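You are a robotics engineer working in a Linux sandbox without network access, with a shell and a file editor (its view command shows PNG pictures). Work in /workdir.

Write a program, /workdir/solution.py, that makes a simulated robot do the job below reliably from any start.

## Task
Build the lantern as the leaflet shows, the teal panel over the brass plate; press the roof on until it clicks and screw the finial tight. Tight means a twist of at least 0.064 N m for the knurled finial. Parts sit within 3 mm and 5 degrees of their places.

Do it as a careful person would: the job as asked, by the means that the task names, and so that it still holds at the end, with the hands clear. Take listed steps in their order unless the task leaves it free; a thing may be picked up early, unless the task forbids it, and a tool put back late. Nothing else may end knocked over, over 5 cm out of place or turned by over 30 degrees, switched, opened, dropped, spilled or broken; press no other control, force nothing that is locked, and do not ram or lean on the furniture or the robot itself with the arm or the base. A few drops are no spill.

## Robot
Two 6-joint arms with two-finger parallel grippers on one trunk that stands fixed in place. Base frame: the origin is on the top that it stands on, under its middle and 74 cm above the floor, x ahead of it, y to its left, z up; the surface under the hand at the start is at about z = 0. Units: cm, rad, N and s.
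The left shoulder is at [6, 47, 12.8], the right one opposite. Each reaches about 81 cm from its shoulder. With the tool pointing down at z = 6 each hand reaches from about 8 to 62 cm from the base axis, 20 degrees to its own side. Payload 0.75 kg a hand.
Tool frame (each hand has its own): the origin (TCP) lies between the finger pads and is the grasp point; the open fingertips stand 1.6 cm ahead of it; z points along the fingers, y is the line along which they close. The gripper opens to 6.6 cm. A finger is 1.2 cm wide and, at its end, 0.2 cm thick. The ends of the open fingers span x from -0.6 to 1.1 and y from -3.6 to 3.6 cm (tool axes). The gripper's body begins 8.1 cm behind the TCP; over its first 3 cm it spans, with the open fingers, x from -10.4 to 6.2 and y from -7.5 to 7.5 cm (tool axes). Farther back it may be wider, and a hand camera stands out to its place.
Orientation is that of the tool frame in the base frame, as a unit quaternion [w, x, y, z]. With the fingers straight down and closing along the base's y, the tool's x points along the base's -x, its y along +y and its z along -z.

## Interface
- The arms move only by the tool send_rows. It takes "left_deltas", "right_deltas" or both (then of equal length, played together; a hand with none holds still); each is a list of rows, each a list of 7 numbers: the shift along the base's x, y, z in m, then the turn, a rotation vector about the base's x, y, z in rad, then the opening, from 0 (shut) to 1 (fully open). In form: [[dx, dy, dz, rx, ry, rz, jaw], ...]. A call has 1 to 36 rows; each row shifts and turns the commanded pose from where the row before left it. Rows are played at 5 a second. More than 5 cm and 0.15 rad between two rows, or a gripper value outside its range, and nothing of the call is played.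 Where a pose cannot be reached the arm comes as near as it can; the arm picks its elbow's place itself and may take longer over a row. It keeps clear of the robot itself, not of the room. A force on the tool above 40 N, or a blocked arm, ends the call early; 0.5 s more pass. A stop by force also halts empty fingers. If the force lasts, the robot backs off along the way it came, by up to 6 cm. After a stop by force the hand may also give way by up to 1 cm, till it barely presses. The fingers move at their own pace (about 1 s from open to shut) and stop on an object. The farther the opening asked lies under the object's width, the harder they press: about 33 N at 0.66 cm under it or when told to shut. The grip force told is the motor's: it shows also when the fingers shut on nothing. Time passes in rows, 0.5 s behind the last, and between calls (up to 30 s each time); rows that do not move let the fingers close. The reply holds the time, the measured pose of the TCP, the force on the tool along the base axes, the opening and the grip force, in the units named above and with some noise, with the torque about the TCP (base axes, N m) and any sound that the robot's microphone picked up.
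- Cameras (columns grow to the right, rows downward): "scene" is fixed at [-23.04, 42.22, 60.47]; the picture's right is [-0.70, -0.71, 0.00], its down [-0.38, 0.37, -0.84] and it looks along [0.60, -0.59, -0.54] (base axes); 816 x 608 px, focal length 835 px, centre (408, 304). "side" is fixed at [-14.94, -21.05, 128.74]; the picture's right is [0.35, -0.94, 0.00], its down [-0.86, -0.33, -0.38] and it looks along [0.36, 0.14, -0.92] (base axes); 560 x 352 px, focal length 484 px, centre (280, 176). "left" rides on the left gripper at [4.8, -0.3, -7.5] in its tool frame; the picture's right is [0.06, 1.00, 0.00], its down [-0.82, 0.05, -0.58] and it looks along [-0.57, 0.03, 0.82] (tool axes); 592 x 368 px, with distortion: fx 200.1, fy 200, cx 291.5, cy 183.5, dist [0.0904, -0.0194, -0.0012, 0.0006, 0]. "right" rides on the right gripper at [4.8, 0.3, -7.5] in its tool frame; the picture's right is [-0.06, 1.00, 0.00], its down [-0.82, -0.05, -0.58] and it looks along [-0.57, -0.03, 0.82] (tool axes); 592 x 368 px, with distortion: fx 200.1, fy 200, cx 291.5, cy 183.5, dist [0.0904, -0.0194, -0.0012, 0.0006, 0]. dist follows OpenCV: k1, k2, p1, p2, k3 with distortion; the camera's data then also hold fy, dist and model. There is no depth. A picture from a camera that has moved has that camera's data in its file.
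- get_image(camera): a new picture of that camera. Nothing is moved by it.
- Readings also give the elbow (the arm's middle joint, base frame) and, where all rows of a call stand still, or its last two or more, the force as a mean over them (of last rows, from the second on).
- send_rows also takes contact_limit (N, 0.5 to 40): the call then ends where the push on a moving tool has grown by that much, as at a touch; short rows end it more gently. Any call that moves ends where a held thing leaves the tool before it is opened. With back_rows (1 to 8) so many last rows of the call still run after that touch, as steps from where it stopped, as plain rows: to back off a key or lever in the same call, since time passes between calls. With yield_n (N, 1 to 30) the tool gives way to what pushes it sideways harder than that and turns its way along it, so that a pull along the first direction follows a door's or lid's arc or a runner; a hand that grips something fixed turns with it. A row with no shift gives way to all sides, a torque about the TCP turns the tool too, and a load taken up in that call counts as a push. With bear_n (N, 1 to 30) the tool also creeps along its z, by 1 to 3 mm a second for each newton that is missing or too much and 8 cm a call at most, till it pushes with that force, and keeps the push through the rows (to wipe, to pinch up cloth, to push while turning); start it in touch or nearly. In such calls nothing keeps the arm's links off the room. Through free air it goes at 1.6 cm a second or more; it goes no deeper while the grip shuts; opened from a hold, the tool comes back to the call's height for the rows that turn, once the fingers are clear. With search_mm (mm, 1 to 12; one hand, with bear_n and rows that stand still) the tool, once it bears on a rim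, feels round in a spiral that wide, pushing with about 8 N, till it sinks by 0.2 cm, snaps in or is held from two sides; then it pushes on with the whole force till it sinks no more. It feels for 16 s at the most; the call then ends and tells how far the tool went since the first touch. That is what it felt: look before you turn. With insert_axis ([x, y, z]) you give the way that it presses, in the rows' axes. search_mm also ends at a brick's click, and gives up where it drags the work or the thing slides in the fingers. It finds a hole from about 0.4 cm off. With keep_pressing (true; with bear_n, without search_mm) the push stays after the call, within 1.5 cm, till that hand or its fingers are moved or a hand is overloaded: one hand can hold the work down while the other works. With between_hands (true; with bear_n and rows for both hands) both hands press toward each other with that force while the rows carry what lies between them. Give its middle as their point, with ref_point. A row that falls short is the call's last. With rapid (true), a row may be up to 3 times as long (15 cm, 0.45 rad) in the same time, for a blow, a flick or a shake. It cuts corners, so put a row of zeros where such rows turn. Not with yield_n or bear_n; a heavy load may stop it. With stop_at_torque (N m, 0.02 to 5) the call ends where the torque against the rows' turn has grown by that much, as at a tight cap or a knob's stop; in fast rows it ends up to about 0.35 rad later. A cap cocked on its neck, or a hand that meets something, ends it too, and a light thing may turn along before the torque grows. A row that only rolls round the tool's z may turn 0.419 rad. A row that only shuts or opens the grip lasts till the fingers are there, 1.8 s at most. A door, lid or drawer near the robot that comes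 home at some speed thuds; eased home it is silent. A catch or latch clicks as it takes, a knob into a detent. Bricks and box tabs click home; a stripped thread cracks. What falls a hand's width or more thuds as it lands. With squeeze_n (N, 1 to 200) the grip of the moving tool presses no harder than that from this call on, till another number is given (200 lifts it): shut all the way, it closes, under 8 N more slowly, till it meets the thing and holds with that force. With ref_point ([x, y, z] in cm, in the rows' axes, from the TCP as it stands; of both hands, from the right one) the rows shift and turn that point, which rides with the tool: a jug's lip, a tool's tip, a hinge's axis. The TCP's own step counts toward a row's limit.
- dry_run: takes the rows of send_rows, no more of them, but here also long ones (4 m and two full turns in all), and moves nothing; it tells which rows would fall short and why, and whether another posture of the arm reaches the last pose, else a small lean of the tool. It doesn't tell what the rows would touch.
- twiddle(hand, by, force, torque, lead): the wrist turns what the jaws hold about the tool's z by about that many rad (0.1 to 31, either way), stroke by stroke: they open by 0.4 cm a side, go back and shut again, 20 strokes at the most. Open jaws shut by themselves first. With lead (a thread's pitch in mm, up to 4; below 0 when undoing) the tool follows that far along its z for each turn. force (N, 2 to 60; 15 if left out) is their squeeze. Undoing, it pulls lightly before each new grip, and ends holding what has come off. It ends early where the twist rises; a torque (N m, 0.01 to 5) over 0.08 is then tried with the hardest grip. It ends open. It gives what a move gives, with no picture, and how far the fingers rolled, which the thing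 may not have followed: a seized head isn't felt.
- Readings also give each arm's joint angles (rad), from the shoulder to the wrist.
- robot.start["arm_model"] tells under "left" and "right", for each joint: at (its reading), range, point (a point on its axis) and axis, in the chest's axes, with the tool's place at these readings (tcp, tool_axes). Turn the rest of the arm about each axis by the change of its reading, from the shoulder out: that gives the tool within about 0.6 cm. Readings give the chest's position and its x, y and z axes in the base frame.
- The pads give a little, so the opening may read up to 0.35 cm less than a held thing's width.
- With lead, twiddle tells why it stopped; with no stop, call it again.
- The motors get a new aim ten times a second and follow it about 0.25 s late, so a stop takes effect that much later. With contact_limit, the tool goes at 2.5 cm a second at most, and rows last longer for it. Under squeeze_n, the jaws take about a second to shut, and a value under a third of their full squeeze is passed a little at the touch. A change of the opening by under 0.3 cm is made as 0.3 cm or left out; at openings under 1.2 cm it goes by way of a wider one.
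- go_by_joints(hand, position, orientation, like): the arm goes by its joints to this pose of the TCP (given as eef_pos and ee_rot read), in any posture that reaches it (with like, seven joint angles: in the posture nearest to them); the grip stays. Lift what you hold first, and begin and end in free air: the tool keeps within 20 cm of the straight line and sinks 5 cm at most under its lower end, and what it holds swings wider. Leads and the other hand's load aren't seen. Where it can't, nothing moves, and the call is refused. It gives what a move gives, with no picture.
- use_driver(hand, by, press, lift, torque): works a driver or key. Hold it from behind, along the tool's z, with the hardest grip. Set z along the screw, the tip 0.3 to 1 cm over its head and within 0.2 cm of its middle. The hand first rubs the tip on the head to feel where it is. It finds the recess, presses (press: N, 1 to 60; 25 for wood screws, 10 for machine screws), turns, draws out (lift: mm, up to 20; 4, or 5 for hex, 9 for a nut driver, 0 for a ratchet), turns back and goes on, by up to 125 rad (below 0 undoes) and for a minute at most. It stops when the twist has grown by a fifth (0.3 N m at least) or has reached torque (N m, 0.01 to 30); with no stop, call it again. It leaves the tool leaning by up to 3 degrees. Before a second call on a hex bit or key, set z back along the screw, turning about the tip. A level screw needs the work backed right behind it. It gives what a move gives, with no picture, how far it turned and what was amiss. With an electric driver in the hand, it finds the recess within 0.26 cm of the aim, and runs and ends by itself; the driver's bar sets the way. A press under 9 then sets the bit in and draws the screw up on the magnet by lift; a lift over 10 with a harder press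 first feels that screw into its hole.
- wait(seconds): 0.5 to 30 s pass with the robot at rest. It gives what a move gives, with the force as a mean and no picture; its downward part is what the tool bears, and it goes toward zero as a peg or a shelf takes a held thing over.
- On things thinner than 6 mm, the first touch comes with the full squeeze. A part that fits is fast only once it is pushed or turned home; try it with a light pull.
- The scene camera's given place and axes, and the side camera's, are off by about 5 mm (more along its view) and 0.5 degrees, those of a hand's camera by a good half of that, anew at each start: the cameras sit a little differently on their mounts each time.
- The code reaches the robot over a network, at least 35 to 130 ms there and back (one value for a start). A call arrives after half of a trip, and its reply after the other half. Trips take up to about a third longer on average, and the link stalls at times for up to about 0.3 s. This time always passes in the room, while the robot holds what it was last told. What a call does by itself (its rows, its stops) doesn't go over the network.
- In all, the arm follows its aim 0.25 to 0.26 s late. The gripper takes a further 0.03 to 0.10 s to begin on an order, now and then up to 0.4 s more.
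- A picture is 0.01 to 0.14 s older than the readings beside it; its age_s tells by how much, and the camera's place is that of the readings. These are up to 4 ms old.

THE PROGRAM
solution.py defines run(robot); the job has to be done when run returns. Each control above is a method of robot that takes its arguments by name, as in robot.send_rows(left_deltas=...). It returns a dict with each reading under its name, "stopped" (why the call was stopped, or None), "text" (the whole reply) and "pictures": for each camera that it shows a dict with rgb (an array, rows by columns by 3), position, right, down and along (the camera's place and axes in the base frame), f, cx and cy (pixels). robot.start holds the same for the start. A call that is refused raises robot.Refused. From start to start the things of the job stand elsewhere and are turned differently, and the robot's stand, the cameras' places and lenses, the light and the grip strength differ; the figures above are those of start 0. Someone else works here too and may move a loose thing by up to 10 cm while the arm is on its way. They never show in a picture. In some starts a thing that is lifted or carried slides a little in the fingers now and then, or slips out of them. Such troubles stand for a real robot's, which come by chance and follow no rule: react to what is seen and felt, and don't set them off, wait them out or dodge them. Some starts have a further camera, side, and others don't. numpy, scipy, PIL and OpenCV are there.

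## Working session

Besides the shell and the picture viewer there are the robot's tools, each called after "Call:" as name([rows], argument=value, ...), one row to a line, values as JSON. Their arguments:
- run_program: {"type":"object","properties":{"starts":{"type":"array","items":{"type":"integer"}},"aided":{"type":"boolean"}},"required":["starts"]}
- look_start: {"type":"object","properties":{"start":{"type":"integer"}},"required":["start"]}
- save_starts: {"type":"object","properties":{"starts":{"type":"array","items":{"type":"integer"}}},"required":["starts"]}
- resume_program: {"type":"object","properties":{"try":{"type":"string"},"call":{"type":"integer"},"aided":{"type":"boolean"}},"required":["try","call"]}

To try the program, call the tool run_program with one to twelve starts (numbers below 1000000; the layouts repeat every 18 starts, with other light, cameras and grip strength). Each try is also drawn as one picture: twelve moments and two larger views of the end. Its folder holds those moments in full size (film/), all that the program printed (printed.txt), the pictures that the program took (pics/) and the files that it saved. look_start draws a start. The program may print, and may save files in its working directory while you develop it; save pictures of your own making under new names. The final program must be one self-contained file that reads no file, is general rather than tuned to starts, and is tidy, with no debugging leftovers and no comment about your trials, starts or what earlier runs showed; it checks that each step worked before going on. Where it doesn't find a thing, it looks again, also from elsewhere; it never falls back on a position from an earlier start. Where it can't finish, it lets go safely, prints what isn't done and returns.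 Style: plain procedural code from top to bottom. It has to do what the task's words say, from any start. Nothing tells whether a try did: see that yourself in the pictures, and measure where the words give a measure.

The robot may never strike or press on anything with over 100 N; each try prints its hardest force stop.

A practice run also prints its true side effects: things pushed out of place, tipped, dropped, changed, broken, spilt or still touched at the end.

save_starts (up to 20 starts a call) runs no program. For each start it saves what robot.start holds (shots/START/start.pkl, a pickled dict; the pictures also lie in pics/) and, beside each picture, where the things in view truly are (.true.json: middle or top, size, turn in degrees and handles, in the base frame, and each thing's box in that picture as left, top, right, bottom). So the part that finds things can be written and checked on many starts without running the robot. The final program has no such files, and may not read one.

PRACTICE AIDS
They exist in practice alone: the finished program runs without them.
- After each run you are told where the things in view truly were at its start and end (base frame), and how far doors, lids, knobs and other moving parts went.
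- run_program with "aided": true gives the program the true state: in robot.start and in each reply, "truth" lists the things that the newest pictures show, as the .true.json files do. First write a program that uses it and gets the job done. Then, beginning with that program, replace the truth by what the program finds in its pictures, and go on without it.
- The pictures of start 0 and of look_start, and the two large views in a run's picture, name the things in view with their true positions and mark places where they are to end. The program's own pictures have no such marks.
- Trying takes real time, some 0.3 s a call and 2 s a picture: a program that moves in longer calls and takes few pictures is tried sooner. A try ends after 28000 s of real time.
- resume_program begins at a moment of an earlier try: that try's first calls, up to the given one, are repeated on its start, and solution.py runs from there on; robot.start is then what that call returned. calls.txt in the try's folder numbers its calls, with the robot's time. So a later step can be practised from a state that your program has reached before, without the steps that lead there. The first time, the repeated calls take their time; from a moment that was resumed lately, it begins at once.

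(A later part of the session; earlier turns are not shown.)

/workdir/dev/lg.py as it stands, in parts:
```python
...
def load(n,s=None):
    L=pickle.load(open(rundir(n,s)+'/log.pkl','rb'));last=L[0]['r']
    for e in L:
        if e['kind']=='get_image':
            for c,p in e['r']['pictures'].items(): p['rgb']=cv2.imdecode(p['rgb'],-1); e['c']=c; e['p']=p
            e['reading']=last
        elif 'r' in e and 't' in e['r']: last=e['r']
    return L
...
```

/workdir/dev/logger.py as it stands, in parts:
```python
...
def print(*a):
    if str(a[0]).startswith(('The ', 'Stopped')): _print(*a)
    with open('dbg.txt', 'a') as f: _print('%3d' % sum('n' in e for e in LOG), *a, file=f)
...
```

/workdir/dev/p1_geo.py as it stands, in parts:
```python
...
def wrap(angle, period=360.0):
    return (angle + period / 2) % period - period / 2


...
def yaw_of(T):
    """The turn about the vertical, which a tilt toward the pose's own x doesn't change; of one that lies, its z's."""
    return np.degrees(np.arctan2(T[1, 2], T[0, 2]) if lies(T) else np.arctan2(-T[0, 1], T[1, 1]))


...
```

```bash
cd /workdir && cat dev/p6_handle.py
```

```text
# ---------------------------------------------------------------- finding, taking and carrying

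SIDE = {"left": 1, "right": -1}
# Places that together overlook the hand's half of the table; none of them folds the elbow back.
LOOKOUTS = [(33, 24), (23, 21), (42, 24), (35, 33), (28, 13), (38, 14), (28, 3), (18, 3), (18, 12)]
WORK_PLACE = np.array([16.5, 0.0])
HANDING_PLACE = np.array([27.0, -6.0])                      # on the taking hand's side
SIDE_PLACE = np.array([11.5, 12.0])                         # where the frame waits while a part beside it is picked up
SPARE_PLACES = np.array([(14.0, 15.0), (13.0, 21.0)])       # on the bare table, on the hand's own side
TIPPED, STEEPEST = 26, 52       # degrees: a round part rocks upright from the one, and the hand may lean by the other
WIDTH = {"frame": 1.3, "candle": 3.65, "roof": 2.05, "finial": 2.05, **dict.fromkeys(PANELS, 0.2)}     # as read in the grip
OPENING = {"frame": 3.2, "candle": 6.0, "roof": 4.4, "finial": 4.4, **dict.fromkeys(PANELS, 2.4)}      # to come with


def other(hand):
    return "left" if hand == "right" else "right"


def travel(hand, goal):
    """Go to goal over everything that stands on the table."""
    arm, here = ARM[hand], tool(hand)
    hanging = apply(arm["grip"], SHAPES[arm["load"]][0]["corners"])[:, 2].max() if arm["load"] else 0
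    tops = [body["corners"][:, 2].max() for body in surroundings(arm["load"], held_too=False)]
    clear = max([POST_TOP] + tops) + max(TIP, hanging) + 2.7
    over = [raised(T, clear - T[2, 3]) for T in (here, goal) if T[2, 3] < clear - 0.3]
    if move(hand, *(over if norm((goal - here)[:2, 3]) > 1.5 else []), goal, pace=4.0):
        raise Trouble(f"the {hand} arm was stopped on its way")


def park(hand):
    if SIDE[hand] * tool(hand)[1, 3] < 24:
        travel(hand, pointing_down(33, 30 * SIDE[hand], 24, -60 * SIDE[hand]))


def reached(hand, goals, headroom):
    """The goals that the hand reaches, also from above, without swinging its elbow far out behind the shoulder."""
    postures = [[posture(hand, raised(T, up)) for up in (0, headroom)] for T in goals]
    return [T for T, pair in zip(goals, postures) if all(q is not None and (q[1] + 0.2) * np.sin(q[0]) > -0.125 for q in pair)]


def nearest_in_yaw(goals, yaw):
    return min(goals, key=lambda T: round(abs(wrap(yaw_of(T) - yaw))))


def spot_from_above(hand, name):
    """Look straight down at a fallen part: seen aslant, one that lies looks like one that stands."""
    shoulder = ARM[hand]["points"][0, :2]
    out = LOOSE.pop(name)[:2, 3] - shoulder
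    travel(hand, pointing_down(*(shoulder + unit(out) * np.clip(norm(out), 29, 52)), 19, -70 * SIDE[hand]))
    return spot(hand, take_picture(hand), name) is not None


def look_around(hand, name, height=24, yaw=-90):
    """Look for a part from one lookout after another, the nearest to where it was last seen first."""
    views = [pointing_down(x, y * SIDE[hand], height, yaw * SIDE[hand]) for x, y in LOOKOUTS]
    if name in LOOSE:
        last = LOOSE.pop(name) if name != "frame" else LOOSE[name]
        views.sort(key=lambda T: norm((T - last)[:2, 3]))
    elif name == "frame":
        views.sort(key=lambda T: abs(T[1, 3]))
    park(other(hand))
    if not ARM[hand]["load"]:
        ARM[hand]["opening"] = FULL_OPENING
    for view in views:
        if posture(hand, view) is not None:
            travel(hand, view)
            picture = take_picture(hand)
            for part in PANELS if name in PANELS else ():
                if part != name and part not in LOOSE and part not in FITTED:
                    spot(hand, picture, part)
            if spot(hand, picture, name) is not None and (name not in FALLEN or spot_from_above(hand, name)):
                return True
    return False


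def find(name, hand):
    """Find a part, with this hand first; a second round looks from lower down and in another direction."""
    if not any(look_around(seeker, name, *view) for seeker in (hand, other(hand)) for view in ((24, -90), (19, -50))):
        raise Trouble(f"the {name} isn't to be found")


def hand_for(name):
    """The hand on the part's side, unless that is loaded."""
    hand = "left" if LOOSE[name][1, 3] > 0 else "right"
    return other(hand) if ARM[hand]["load"] else hand


def handles(name):
    """The parts by which a thing is held: the frame by its roof or its panels, once those are in."""
    if name == "frame" and "roof" in FITTED:
        return ["roof"]
    return [part for part in PANELS if name == "frame" and part in FITTED] or [name]


def grasps_across(name, T):
    """Grasps of a part that lies at T: a panel by its edges, a round part best with the hand leaning toward its top."""
    along, beyond = {"candle": (2.5, 1.0), "finial": (0.62, 0.7)}.get(name, (2.5, 0.4))
    leans = [(0, 0), (0, 180)]
    if name not in PANELS:
        leans = [(LYING[name] - TIPPED - STEEPEST, 0), (0, 0), (-25, 0), (0, 180), (25, 180)]
    middle = upright(*apply(T, (0, 0, along)), yaw_of(T))
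    if name in PANELS:
        middle = T @ shift(z=along) @ turn(z=-90 * np.sign(T[2, 1])) @ turn(y=-90)
    return [inv(T) @ middle @ turn(y=lean) @ pointing_down(0, 0, TIP - beyond, yaw) @ shift(x=-PAD) for lean, yaw in leans]


def grasps(name):
    """Tool poses, in the part's own frame, by which it can be held."""
    pads = shift(x=-PAD)
    if name not in handles(name):
        return [FITTED[part] @ G for part in handles(name) for G in grasps(part)]
    if name == "frame":
        return [upright(3.3 * x, 3.3 * y, 0) @ pointing_down(0, 0, 8.6, yaw) @ pads
                for x in (-1, 1) for y in (-1, 1) for yaw in (0, 90, 180, 270)]
    if name in LYING and name in LOOSE and lies(LOOSE[name]):
        return grasps_across(name, LOOSE[name])
    if name in PANELS:
        return [pointing_down(0, 0, PANEL_HEIGHT - 1.2, yaw) @ pads for yaw in (0, 180)]
    if name == "roof":
        return [pointing_down(0, 0, 3.0 + TIP, yaw) @ pads for yaw in (0, 90, 180, 270)]
    straight = [turn(z=yaw - yaw_of(LOOSE[name])) for yaw in (0, 45, -45, 90, -90)]
    if name == "candle":
        return [T @ pointing_down(0, 0, 4.5) @ pads for T in straight]
    return [T @ pointing_down(0, 0, 0.2 + TIP) @ shift(x=-0.1) for T in straight]


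def crowding(name, goal, bodies):
    """How many points of the solids the gripper, opened for the part, would take in at this pose."""
    points = apply(inv(goal), np.vstack([body["points"] for body in bodies]))
    gripper = [GRIPPER_BODY] + fingers(jaws_for(name)[0], 0, 9.7)
    return sum(((points @ body["planes"][:, :3].T + body["planes"][:, 3]).max(1) < 0.4).sum() for body in gripper)


def choose_grasp(hand, name):
    """The best grasp of the part for this hand, in the part's frame, or None."""
    T = LOOSE[name]
    goals = reached(hand, [T @ G for G in grasps(name)], 4)
    if not goals:
        return None
    costs = [norm(goal[:3, 3] - ARM[hand]["points"][0]) if name == "frame" else crowding(name, goal, surroundings(name))
             for goal in goals]
    goals = [goal for goal, cost in zip(goals, costs) if cost < min(costs) + 1]
    return inv(T) @ nearest_in_yaw(goals, yaw_of(T) if lies(T) else -90 * SIDE[hand] if name in PANELS else 0)


def jaws_for(name):
    """The opening with which to come to a part, the width that is read on it, and the squeeze that it takes."""
    if name in PANELS and lies(LOOSE[name]):
        return FULL_OPENING, PANEL_WIDTH - 0.05, 15
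    return OPENING[handles(name)[0]], WIDTH[handles(name)[0]], 200


def holding(hand):
    """Whether the fingers are as far apart as they should be on the held part."""
    return abs(NOW["reading"][hand + "_width"] - ARM[hand]["width"]) < 0.17


def holder_of(name):
    return next((hand for hand in ARM if ARM[hand]["load"] == name), None)


def line_up(hand, name, grasp):
    """Bring the open hand over the grasp by sight. Gives the part's pose as the hand sees it, or None if it has gone."""
    height = {"frame": 3.8, "finial": 3.6, "candle": 4.4, "roof": 3.0}.get(handles(name)[0], 4.1)
    travel(hand, raised(LOOSE[name] @ grasp @ shift(y=3.5 if name in PANELS and not lies(LOOSE[name]) else 0), height + 1))
    for turns in range(5):
        picture = take_picture(hand)
        seen = follow(hand, picture, name)
        if seen is None:
            spot(hand, picture, name)
            return None
        error = world_gap(tool(hand), raised(seen @ grasp, height))
        if turns and norm(error[:2]) < 0.15 and abs(error[2]) < 0.5 and norm(error[3:]) < 0.03:
            return seen
        move(hand, raised(seen @ grasp, height))
    return seen


def grip_from(hand, name, T, grasp):
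    """The pose in the tool's frame of a part at T, once the fingers have shut from where they are and centred it."""
    off = gap(tool(hand) @ PINCH, T @ grasp @ PINCH) * [1, 0, 1, 0, 1, name == "roof"]
    return PINCH @ step(off) @ inv(PINCH) @ inv(grasp)


def grip_part(hand, name):
    """Go to a part and shut the fingers on it; tells whether they hold it."""
    arm, grasp = ARM[hand], choose_grasp(hand, name)
    if grasp is None:
        raise Trouble(f"the {name} is out of reach")
    if name in FALLEN and crowding(name, LOOSE[name] @ grasp, surroundings(name)) > 25:
        raise Trouble(f"there is no room to grip the {name}")
    arm["opening"], arm["width"], squeeze = jaws_for(name)
    opening, seen = arm["opening"], line_up(hand, name, grasp)
    if seen is None:
        return False
    if name in FALLEN:      # the fingertips may meet the table
        settle(hand, raised(seen @ grasp, 0.7), within=0.1, tries=2, pace=0.8)
        move(hand, seen @ grasp, pace=0.3, free=False)
        move(hand, tool(hand))
    else:
        settle(hand, seen @ grasp, within=0.1, tries=2, pace=1.5)
    off = gap(tool(hand), seen @ grasp)
    if norm(off[:3]) < 0.5:
        grip = grip_from(hand, name, seen, grasp)
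        set_opening(hand, 0, squeeze)
        if holding(hand):
            arm.update(load=name, gripped=grip, grip=grip)
            return True
    let_go(hand, opening)
    return False


def take(name, seeker, taker=None):
    """Find a part, with the seeking hand first, and grip it with the taker or the hand on its side. Gives that hand."""
    for attempt in range(8):
        if name not in LOOSE or attempt % 2:
            find(name, seeker)
        hand = taker or hand_for(name)
        park(other(hand))
        if grip_part(hand, name):
            return hand
    raise Trouble(f"the {name} can't be gripped")


def let_go(hand, opening, rise=4.5):
    """Open the fingers, at least a little wider than they are, and draw them up."""
    ARM[hand]["load"] = None
    if abs(ARM[hand]["lag"]).max() > 0.008:
        move(hand, tool(hand))
    set_opening(hand, max(opening, NOW["reading"][hand + "_width"] + 0.8))
    move(hand, raised(tool(hand), rise), pace=1.5)


def carry(hand, *places, pace, free=True):
    """Move the held part through the places."""
    move(hand, *(T @ inv(ARM[hand]["grip"]) for T in places), pace=pace, free=free)


def spare_place(hand):
    """The spare place on the hand's side that lies farthest from the loose parts."""
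    return max(SPARE_PLACES * (1, SIDE[hand]), key=lambda place: min(norm(T[:2, 3] - place) for T in LOOSE.values()))


def stand_aside(hand):
    """Carry the held part to a free place and lower it onto the table there."""
    place = upright(*spare_place(hand), 0, yaw_of(tool(hand) @ ARM[hand]["grip"]) - yaw_of(tool(hand)) - 90 * SIDE[hand])
    travel(hand, raised(place, 2) @ inv(ARM[hand]["grip"]))
    carry(hand, raised(place, -0.3), pace=0.6, free=False)


def turn_upright(hand):
    """Set down a part that was taken lying, tipped so far toward its foot that it rocks upright.

    Where the grasp doesn't allow that, it is laid down, to be taken better from a free place.
    """
    arm, name = ARM[hand], ARM[hand]["load"]
    place = upright(*spare_place(hand), 0, -20 * SIDE[hand])
    flat, tipped = (place @ resting(name, tilt) @ inv(arm["grip"]) for tilt in (LYING[name], TIPPED))
    goal = tipped if name not in PANELS and tilt_of(tipped @ turn(y=180)) < STEEPEST + 8 else flat
    travel(hand, raised(flat, 3))
    move(hand, raised(goal, 2.5))
    move(hand, goal, pace=0.6)
    let_go(hand, OPENING[name], 6)
    move(hand, raised(flat, 8))
    note_place(name, place)
    if not spot_from_above(hand, name):
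        find(name, hand)


def hand_over(hand):
    """Hold up a panel that was taken flat, and let the other hand take it by its top. Gives that hand."""
    arm, name, taker = ARM[hand], ARM[hand]["load"], other(hand)
    x, y = HANDING_PLACE * (1, SIDE[hand])
    level = upright(x, y, 19, np.degrees(np.arctan2(*((x, y) - arm["points"][0, :2])[::-1]))) @ turn(y=90)
    down = raised(level @ shift(z=-14) @ turn(y=90), -2)
    travel(hand, down)
    move(hand, level)
    settle(hand, level, within=0.3, tries=2)
    for _ in range(3):
        note_place(name, tool(hand) @ arm["grip"])
        DOUBT[SLOT[name], SLOT[name]] = spread(0.5, 0.5, 0.5, 2.5, 2.5)
        if grip_part(taker, name):
            del LOOSE[name]
            arm["load"] = None
            set_opening(hand, FULL_OPENING)
            move(hand, level @ shift(z=-6), pace=1.5)
            park(taker)
            move(hand, down)
            return taker
    raise Trouble(f"the {name} panel can't be handed over")


def square_panel(hand):
    """Stand the held panel on the table between loose fingers, so that it rights itself, and grip it anew.

    If it isn't then seen to sit square in the fingers, it is laid flat, to be picked up from there.
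    """
    arm, name = ARM[hand], ARM[hand]["load"]
    grasp = min(grasps(name), key=lambda G: norm(gap(inv(arm["grip"]), G)[3:]))
    stand_aside(hand)
    for _ in range(3):
        held = tool(hand) @ arm["grip"]
        standing = upright(*held[:2, 3], 0, yaw_of(held))
        arm["load"] = None
        set_opening(hand, 1.3)
        settle(hand, standing @ grasp, within=0.15, tries=2, pace=0.8)
        set_opening(hand, 0)
        grip = grip_from(hand, name, standing, grasp)
        arm.update(load=name, gripped=grip, grip=grip)
        slip, score = panel_slip(hand, take_picture(hand), SHIFTS)
        arm["gripped"] = arm["grip"] = PINCH @ slip @ inv(PINCH) @ grip
        if score < 0.4:
            break
        if abs(slip[0, 3]) < 0.3:
            return
    arm["load"] = None
    set_opening(hand, 1.3)
    move(hand, shift(x=-2) @ tool(hand), pace=0.5)
    let_go(hand, OPENING[name])
    FALLEN.add(name)
    note_place(name, standing)
    raise Astray(f"the {name} panel doesn't sit square in the fingers")
```

```bash
cd /workdir && cat dev/logger.py | sed -n 1,200p | cut -c1-190 && for s in 124 134 125; do echo == $s; grep -n "stroke\|torque\|twist" runs/070_start$s/dbg.txt | tail -7 | cut -c1-260; done; ls runs/070_start124
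```

```text
# ---- practice logger (not part of the final program)
import pickle as _pk, time as _tm, traceback as _tb, copy as _cp
LOG = []
def note(**k):
    LOG.append(dict(kind='note', **k))
def _state():
    return _cp.deepcopy(dict(ARM=ARM, LOOSE=LOOSE, FITTED=FITTED, FALLEN=FALLEN, DOUBT=DOUBT))
class _Logged:
    def __init__(s, r):
        s._r = r; s.start = r.start; s.Refused = r.Refused; s.n = 0
        LOG.append(dict(kind='start', r=r.start))
    def __getattr__(s, name):
        def call(**k):
            st = _state()
            r = getattr(s._r, name)(**k); s.n += 1
            rr = dict(r)
            if name == 'get_image':
                rr['pictures'] = {c: {**p, 'rgb': cv2.imencode('.png', p['rgb'])[1]} for c, p in r['pictures'].items()}
            LOG.append(dict(kind=name, args=k, r=rr, n=s.n, state=st, where=[f.name for f in _tb.extract_stack()[:-1]][-6:]))
            if r.get('stopped'): print('   [call %d %s stopped: %s]' % (s.n, name, r['stopped']))
            for l in r['text'].split('\n'):
                if name != "get_image" and not l.startswith(("left", "right", "t:", "chest", "hardest", "stop")): print('   [call %d: %s]' % (s.n, l))
            return r
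        return call
_print = print
def print(*a):
    if str(a[0]).startswith(('The ', 'Stopped')): _print(*a)
    with open('dbg.txt', 'a') as f: _print('%3d' % sum('n' in e for e in LOG), *a, file=f)
_run = run
def run(robot):
    t0 = _tm.time()
    np.set_printoptions(precision=2, suppress=True, linewidth=200)
    try:
        _run(_Logged(robot))
    except Exception as e:
        _tb.print_exc(file=open('dbg.txt', 'a')); _print(repr(e))
    finally:
        _print('real %.0f s, cpu %.0f s' % (_tm.time() - t0, _tm.process_time()))
        _pk.dump(LOG, open('log.pkl', 'wb'))
_KEY = dict(frame='lantern frame', candle='battery candle', roof='lantern roof', finial='knurled finial', **{n: n + ' lantern panel' for n in PANELS})
def tr(name):
    """true pose of a part relative to the frame, in the axes of the believed frame's nearest symmetric variant"""
    e = next((e for e in LOG[::-1] if e.get('kind') == 'get_image'), None)
    T = {n: t for t in (e['r'].get('truth', []) if e else []) for n, k in _KEY.items() if t['name'] == k}
    if name not in T or 'frame' not in T: return ''
    f, t = T['frame'], T[name]
    p = apply(inv(upright(*f['centre'][:2], 0, f['yaw'])), t['centre'])
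    return 'T(%.2f %.2f) z%s y%d t%d F%s %d t%d' % (p[0], p[1], t['foot_top_z'][0], wrap(t['yaw'] - f['yaw'], 90), t['tilt'], f['centre'][:2], f['yaw'], f['tilt'])
def _trace(fname, show):
    f = globals()[fname]
    def g(*a, **k):
        r = f(*a, **k)
        t = show(r, *a, **k)
        if t: print(*t)
        return r
    g.__name__ = fname; globals()[fname] = g
def _caller(): return [f.name for f in _tb.extract_stack()]
def _w(h): return NOW['reading'][h + '_width']
_fr = lambda: (LOOSE['frame'][:3, 3].round(2), yaw_of(LOOSE['frame']).round(1))
_trace('grip_part', lambda r, h, n: (n, 'gripped' if r else 'missed', h, _w(h)))
_trace('hover', lambda r, h, place, *a: ('  hover', gap(r @ place, tool(h) @ ARM[h]['grip'])[:3].round(2), 'grip', ARM[h]['grip'][:3, 3].round(2), tr(ARM[h]['load'])))
_trace('lower', lambda r, h, *a, **k: ('  lower', r.round(2), tr(ARM[h]['load'])))
_trace('see_seat', lambda r, p, n, f: 'leave' in _caller() and ('  left', n, None if r is None else r.round(2), tr(n)))
_trace('see_load', lambda r, h, p: not r and ('  load unseen',))
_trace('see', lambda r, h, p, n: r is None and 'see_frame' in _caller() and ('frame lost',))
_trace('set_frame', lambda r, *a: ('frame at', *_fr()))
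_trace('fetch_frame', lambda r, *a: ('frame found at', *_fr()))
_trace('panel_slip', lambda r, h, p, s: s is SHIFTS and ('  squared', r[0][:3, 3].round(2), 'score %.2f' % r[1]))
_trace('roll', lambda r, h, *a, **k: 'stop_at_torque' in k and ('  stroke', 'stop' if r else 'free', 'M', NOW['reading'][h + '_moment'][2], 'w', _w(h), 'left %.2f' % (FITTED['finial'][2, 3] 
_trace('ease_off', lambda r, h, f: f >= 20 and ('  pressed', f, NOW['heard']))
_trace('recover', lambda r, h, n: ('  fallen', n, LOOSE[n][:3, 3].round(2), tilt_of(LOOSE[n]).round(), yaw_of(LOOSE[n]).round()))
_trace('draw_out', lambda r, h: not r and ('  frame came up', *_fr()))
_trace('unwedge', lambda r, h, s: ('  unwedged', _w(h), tool(h)[2, 3].round(2), tr(ARM[h]['load'])))
== 124
56:363   stroke free M 0.07 w 2.07 left 0.25
57:371   stroke free M 0.03 w 2.07 left 0.19
58:385   stroke free M 0.04 w 2.1 left 0.08
59:395    [call 395 send_rows stopped: stopped in row 25 (right hand): the torque grew by the amount asked; the commanded pose is now the measured one]
60:395   stroke stop M -0.08 w 2.07 left -0.02
61:400    [call 400 send_rows stopped: stopped in row 4 (right hand): the torque grew by the amount asked; the commanded pose is now the measured one]
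62:400   stroke stop M -0.04 w 2.07 left -0.07
== 134
42:274   stroke free M 0.05 w 2.06 left 0.27
43:284   stroke free M -0.02 w 2.06 left 0.14
44:292   stroke free M 0.05 w 2.11 left 0.11
45:300    [call 300 send_rows stopped: stopped in row 21 (right hand): the torque grew by the amount asked; the commanded pose is now the measured one]
46:300   stroke stop M -0.03 w 2.06 left 0.01
47:311    [call 311 send_rows stopped: stopped in row 6 (right hand): the torque grew by the amount asked; the commanded pose is now the measured one]
48:311   stroke stop M 0.0 w 2.06 left -0.05
== 125
39:243   stroke free M 0.07 w 2.06 left 0.27
40:253   stroke free M 0.04 w 2.07 left 0.16
41:263   stroke free M 0.02 w 2.1 left 0.09
42:273    [call 273 send_rows stopped: stopped in row 24 (right hand): the torque grew by the amount asked; the commanded pose is now the measured one]
43:273   stroke stop M -0.06 w 2.06 left -0.01
44:280    [call 280 send_rows stopped: stopped in row 4 (right hand): the torque grew by the amount asked; the commanded pose is now the measured one]
45:280   stroke stop M -0.03 w 2.07 left -0.12
calls.txt
dbg.txt
film
film.png
log.pkl
pics
printed.txt
solution.py
```

```bash
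cd /workdir && cat > tmp/fin.py <<'E'
import pickle,sys,glob,numpy as np
exec(open('dev/p1_geo.py').read())
for d in sorted(glob.glob('runs/%03d_start*'%int(sys.argv[1]))):
    L=pickle.load(open(d+'/log.pkl','rb'))
    R=[e for e in L if 'where' in e and 'roll' in e['where'] and e['args'].get('bear_n')]
    if not R: continue
    f=lambda e: yaw_of(e['state']['LOOSE']['frame'])
    print(d[-3:], 'frame yaw', [round(wrap(f(e)+45,90)-45) for e in R], 'last M', [e['r']['right_moment'][2] for e in R[-4:]])
print(R[-1]['r']['text'])
E
python tmp/fin.py 70
```

```text
124 frame yaw [-43, -48, -50, -46, -47, -49, -58, -58, -61] last M [0.03, 0.04, -0.08, -0.04]
125 frame yaw [-46, -46, -51, -51, -55, -57, -61, -60, -65] last M [0.04, 0.02, -0.06, -0.03]
126 frame yaw [-43, -43, -48, -52, -61, -65, -74, -79, -80] last M [0.06, 0.03, -0.17, -0.05]
127 frame yaw [-44, -42, -48, -45, -47, -47, -48, -53, -62] last M [0.05, 0.05, -0.13, -0.07]
128 frame yaw [-44, -43, -43, -43, -45, -46, -48, -50, -50] last M [-0.01, 0.02, -0.09, -0.01]
129 frame yaw [-47, -48, -59, -61, -60, -69, -70, -71, -78] last M [0.02, 0.04, -0.09, -0.06]
130 frame yaw [-48, -46, -47, -46, -43, -43, -44, -44, -43] last M [0.03, 0.02, -0.05, -0.03]
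131 frame yaw [-47, -47, -51, -52, -53, -54, -57, -56, -56] last M [0.04, 0.03, -0.08, -0.03]
132 frame yaw [-46, -46, -45, -42, -41, -41, -40, -39, -44] last M [0.04, 0.0, -0.1, -0.12]
133 frame yaw [-45, -43, -47, -52, -53, -52, -50, -50, -51] last M [0.05, 0.06, -0.14, -0.05]
134 frame yaw [-46, -46, -47, -52, -50, -50, -49, -49, -49] last M [-0.02, 0.05, -0.03, 0.0]
135 frame yaw [-47, -49, -49, -52, -52, -57, -66, -74, -73] last M [0.08, 0.05, -0.05, -0.04]
t: 495.6
left_eef_pos: [32.95, 30.15, 24.21]
left_ee_rot: [0.005, 0.517, 0.856, 0.013]
left_contact_force: [-0.4, -0.4, 0.1]
left_moment: [0.0, -0.04, -0.03]
left_width: 1.78
left_grasp_force: 0.0
left_joint angles: [0.574, -0.141, 0.0, 1.684, -0.026, 1.592, -0.513]
left_elbow: [7.39, 46.09, 43.31]
right_eef_pos: [16.46, 0.33, 15.68]
right_ee_rot: [-0.015, 0.948, 0.317, 0.008]
right_contact_force: [-2.6, -15.4, -1.6]
right_moment: [0.28, -0.01, -0.04]
right_width: 2.05
right_grasp_force: 33.1
right_joint angles: [1.353, 0.429, 0.0, 1.208, 0.002, 1.471, -2.436]
right_elbow: [9.9, -29.49, 37.6]
right joints allow a turn about the tool's z of: [5.411, -0.524]
chest position: [-0.02, -0.01, 12.8]
chest axes: [[1.0, 0.0, 0.0], [0.0, 1.0, 0.0], [0.0, 0.0, 1.0]]
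stopped in row 4 (right hand): the torque grew by the amount asked; the commanded pose is now the measured one
```

```bash
cd /workdir && cat > tmp/fin2.py <<'E'
import pickle,sys,glob,numpy as np
exec(open('dev/p1_geo.py').read())
def ty(r):
    q=r['right_ee_rot']; R=Rotation.from_quat([*q[1:],q[0]]).as_matrix(); return np.degrees(np.arctan2(-R[0,1],R[1,1]))
for d in sorted(glob.glob('runs/%03d_start*'%int(sys.argv[1]))):
    L=pickle.load(open(d+'/log.pkl','rb'))
    L=[e for e in L if 'where' in e]
    I=[i for i,e in enumerate(L) if 'roll' in e['where'] and e['args'].get('bear_n')]
    if not I: continue
    g=max(i for i,e in enumerate(L) if 'grip_part' in e['where'] and 'set_opening' in e['where'])
    rolls=[np.degrees(L[i]['r']['right_joint angles'][6]-L[i-1]['r']['right_joint angles'][6]) for i in I]
    print(d[-3:], 'grasp yaw %.0f'%ty(L[g]['r']), 'engage yaw %.0f'%ty(L[I[0]-1]['r']), 'rolls', np.round(rolls), 'sum %.0f'%sum(rolls))
E
python tmp/fin2.py 70; sed -n 40,62p runs/070_start124/dbg.txt | cut -c1-200
```

```text
244   lower [-0.01  0.12  0.41] 
249   hover [-0.05 -0.06  0.02] grip [0.23 0.01 6.63] 
251   lower [0.04 0.1  0.23] 
255   lower [ 0.27 -0.01  0.36] 
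260   left gold [-0.   -0.02  0.01] 
272 roof gripped right 2.07
275   hover [ 0.17  0.19 -0.21] grip [0.44 0.   4.61] 
282   lower [-0.02 -0.01  0.13] 
284    [call 284: heard: snap]
285   pressed 26 snap
302 finial gripped right 2.1
314   hover [-0.05 -0.04 -0.07] grip [0.25 0.   1.88] 
316   lower [0.1  0.19 0.07] 
331   stroke free M 0.06 w 2.07 left 0.45
345   stroke free M 0.01 w 2.07 left 0.47
353   stroke free M -0.02 w 2.1 left 0.35
363   stroke free M 0.07 w 2.07 left 0.25
371   stroke free M 0.03 w 2.07 left 0.19
385   stroke free M 0.04 w 2.1 left 0.08
395    [call 395 send_rows stopped: stopped in row 25 (right hand): the torque grew by the amount asked; the commanded pose is now the measured one]
395   stroke stop M -0.08 w 2.07 left -0.02
400    [call 400 send_rows stopped: stopped in row 4 (right hand): the torque grew by the amount asked; the commanded pose is now the measured one]
400   stroke stop M -0.04 w 2.07 left -0.07Traceback (most recent call last):
  File "/workdir/tmp/fin2.py", line 11, in <module>
    rolls=[np.degrees(L[i]['r']['right_joint angles'][6]-L[i-1]['r']['right_joint angles'][6]) for i in I]
                                                         ~~~~~~~~~~~^^^^^^^^^^^^^^^^^^^^^^
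KeyError: 'right_joint angles'
```

```bash
cd /workdir && sed -i "s/L=\[e for e in L if 'where' in e\]/L=[e for e in L if 'where' in e and 'right_joint angles' in e['r']]/" tmp/fin2.py && python tmp/fin2.py 70
```

```text
124 grasp yaw -2 engage yaw -140 rolls [286. 286. 286. 286. 286. 286. 286. 197.   6.] sum 2206
125 grasp yaw -5 engage yaw -143 rolls [286. 286. 286. 286. 286. 286. 286. 181.   5.] sum 2189
126 grasp yaw -5 engage yaw -141 rolls [286. 286. 286. 286. 286. 286. 286. 195.   6.] sum 2202
127 grasp yaw -7 engage yaw -143 rolls [286. 286. 286. 286. 286. 286. 286. 174.   3.] sum 2181
128 grasp yaw -4 engage yaw -142 rolls [286. 286. 286. 286. 286. 286. 286. 165.   2.] sum 2171
129 grasp yaw 3 engage yaw -135 rolls [286. 286. 286. 286. 286. 286. 286. 184.   2.] sum 2189
130 grasp yaw -2 engage yaw -140 rolls [286. 286. 286. 286. 286. 286. 286. 160.   3.] sum 2166
131 grasp yaw 8 engage yaw -133 rolls [287. 286. 286. 286. 286. 286. 286. 180.   3.] sum 2187
132 grasp yaw -4 engage yaw -142 rolls [286. 286. 286. 286. 286. 286. 286. 160.  10.] sum 2172
133 grasp yaw -9 engage yaw -141 rolls [286. 286. 286. 286. 286. 286. 286. 166.   5.] sum 2174
134 grasp yaw 4 engage yaw -139 rolls [286. 286. 286. 286. 286. 286. 286. 161.  10.] sum 2172
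135 grasp yaw 0 engage yaw -139 rolls [286. 286. 286. 287. 286. 286. 286. 183.   5.] sum 2189
```

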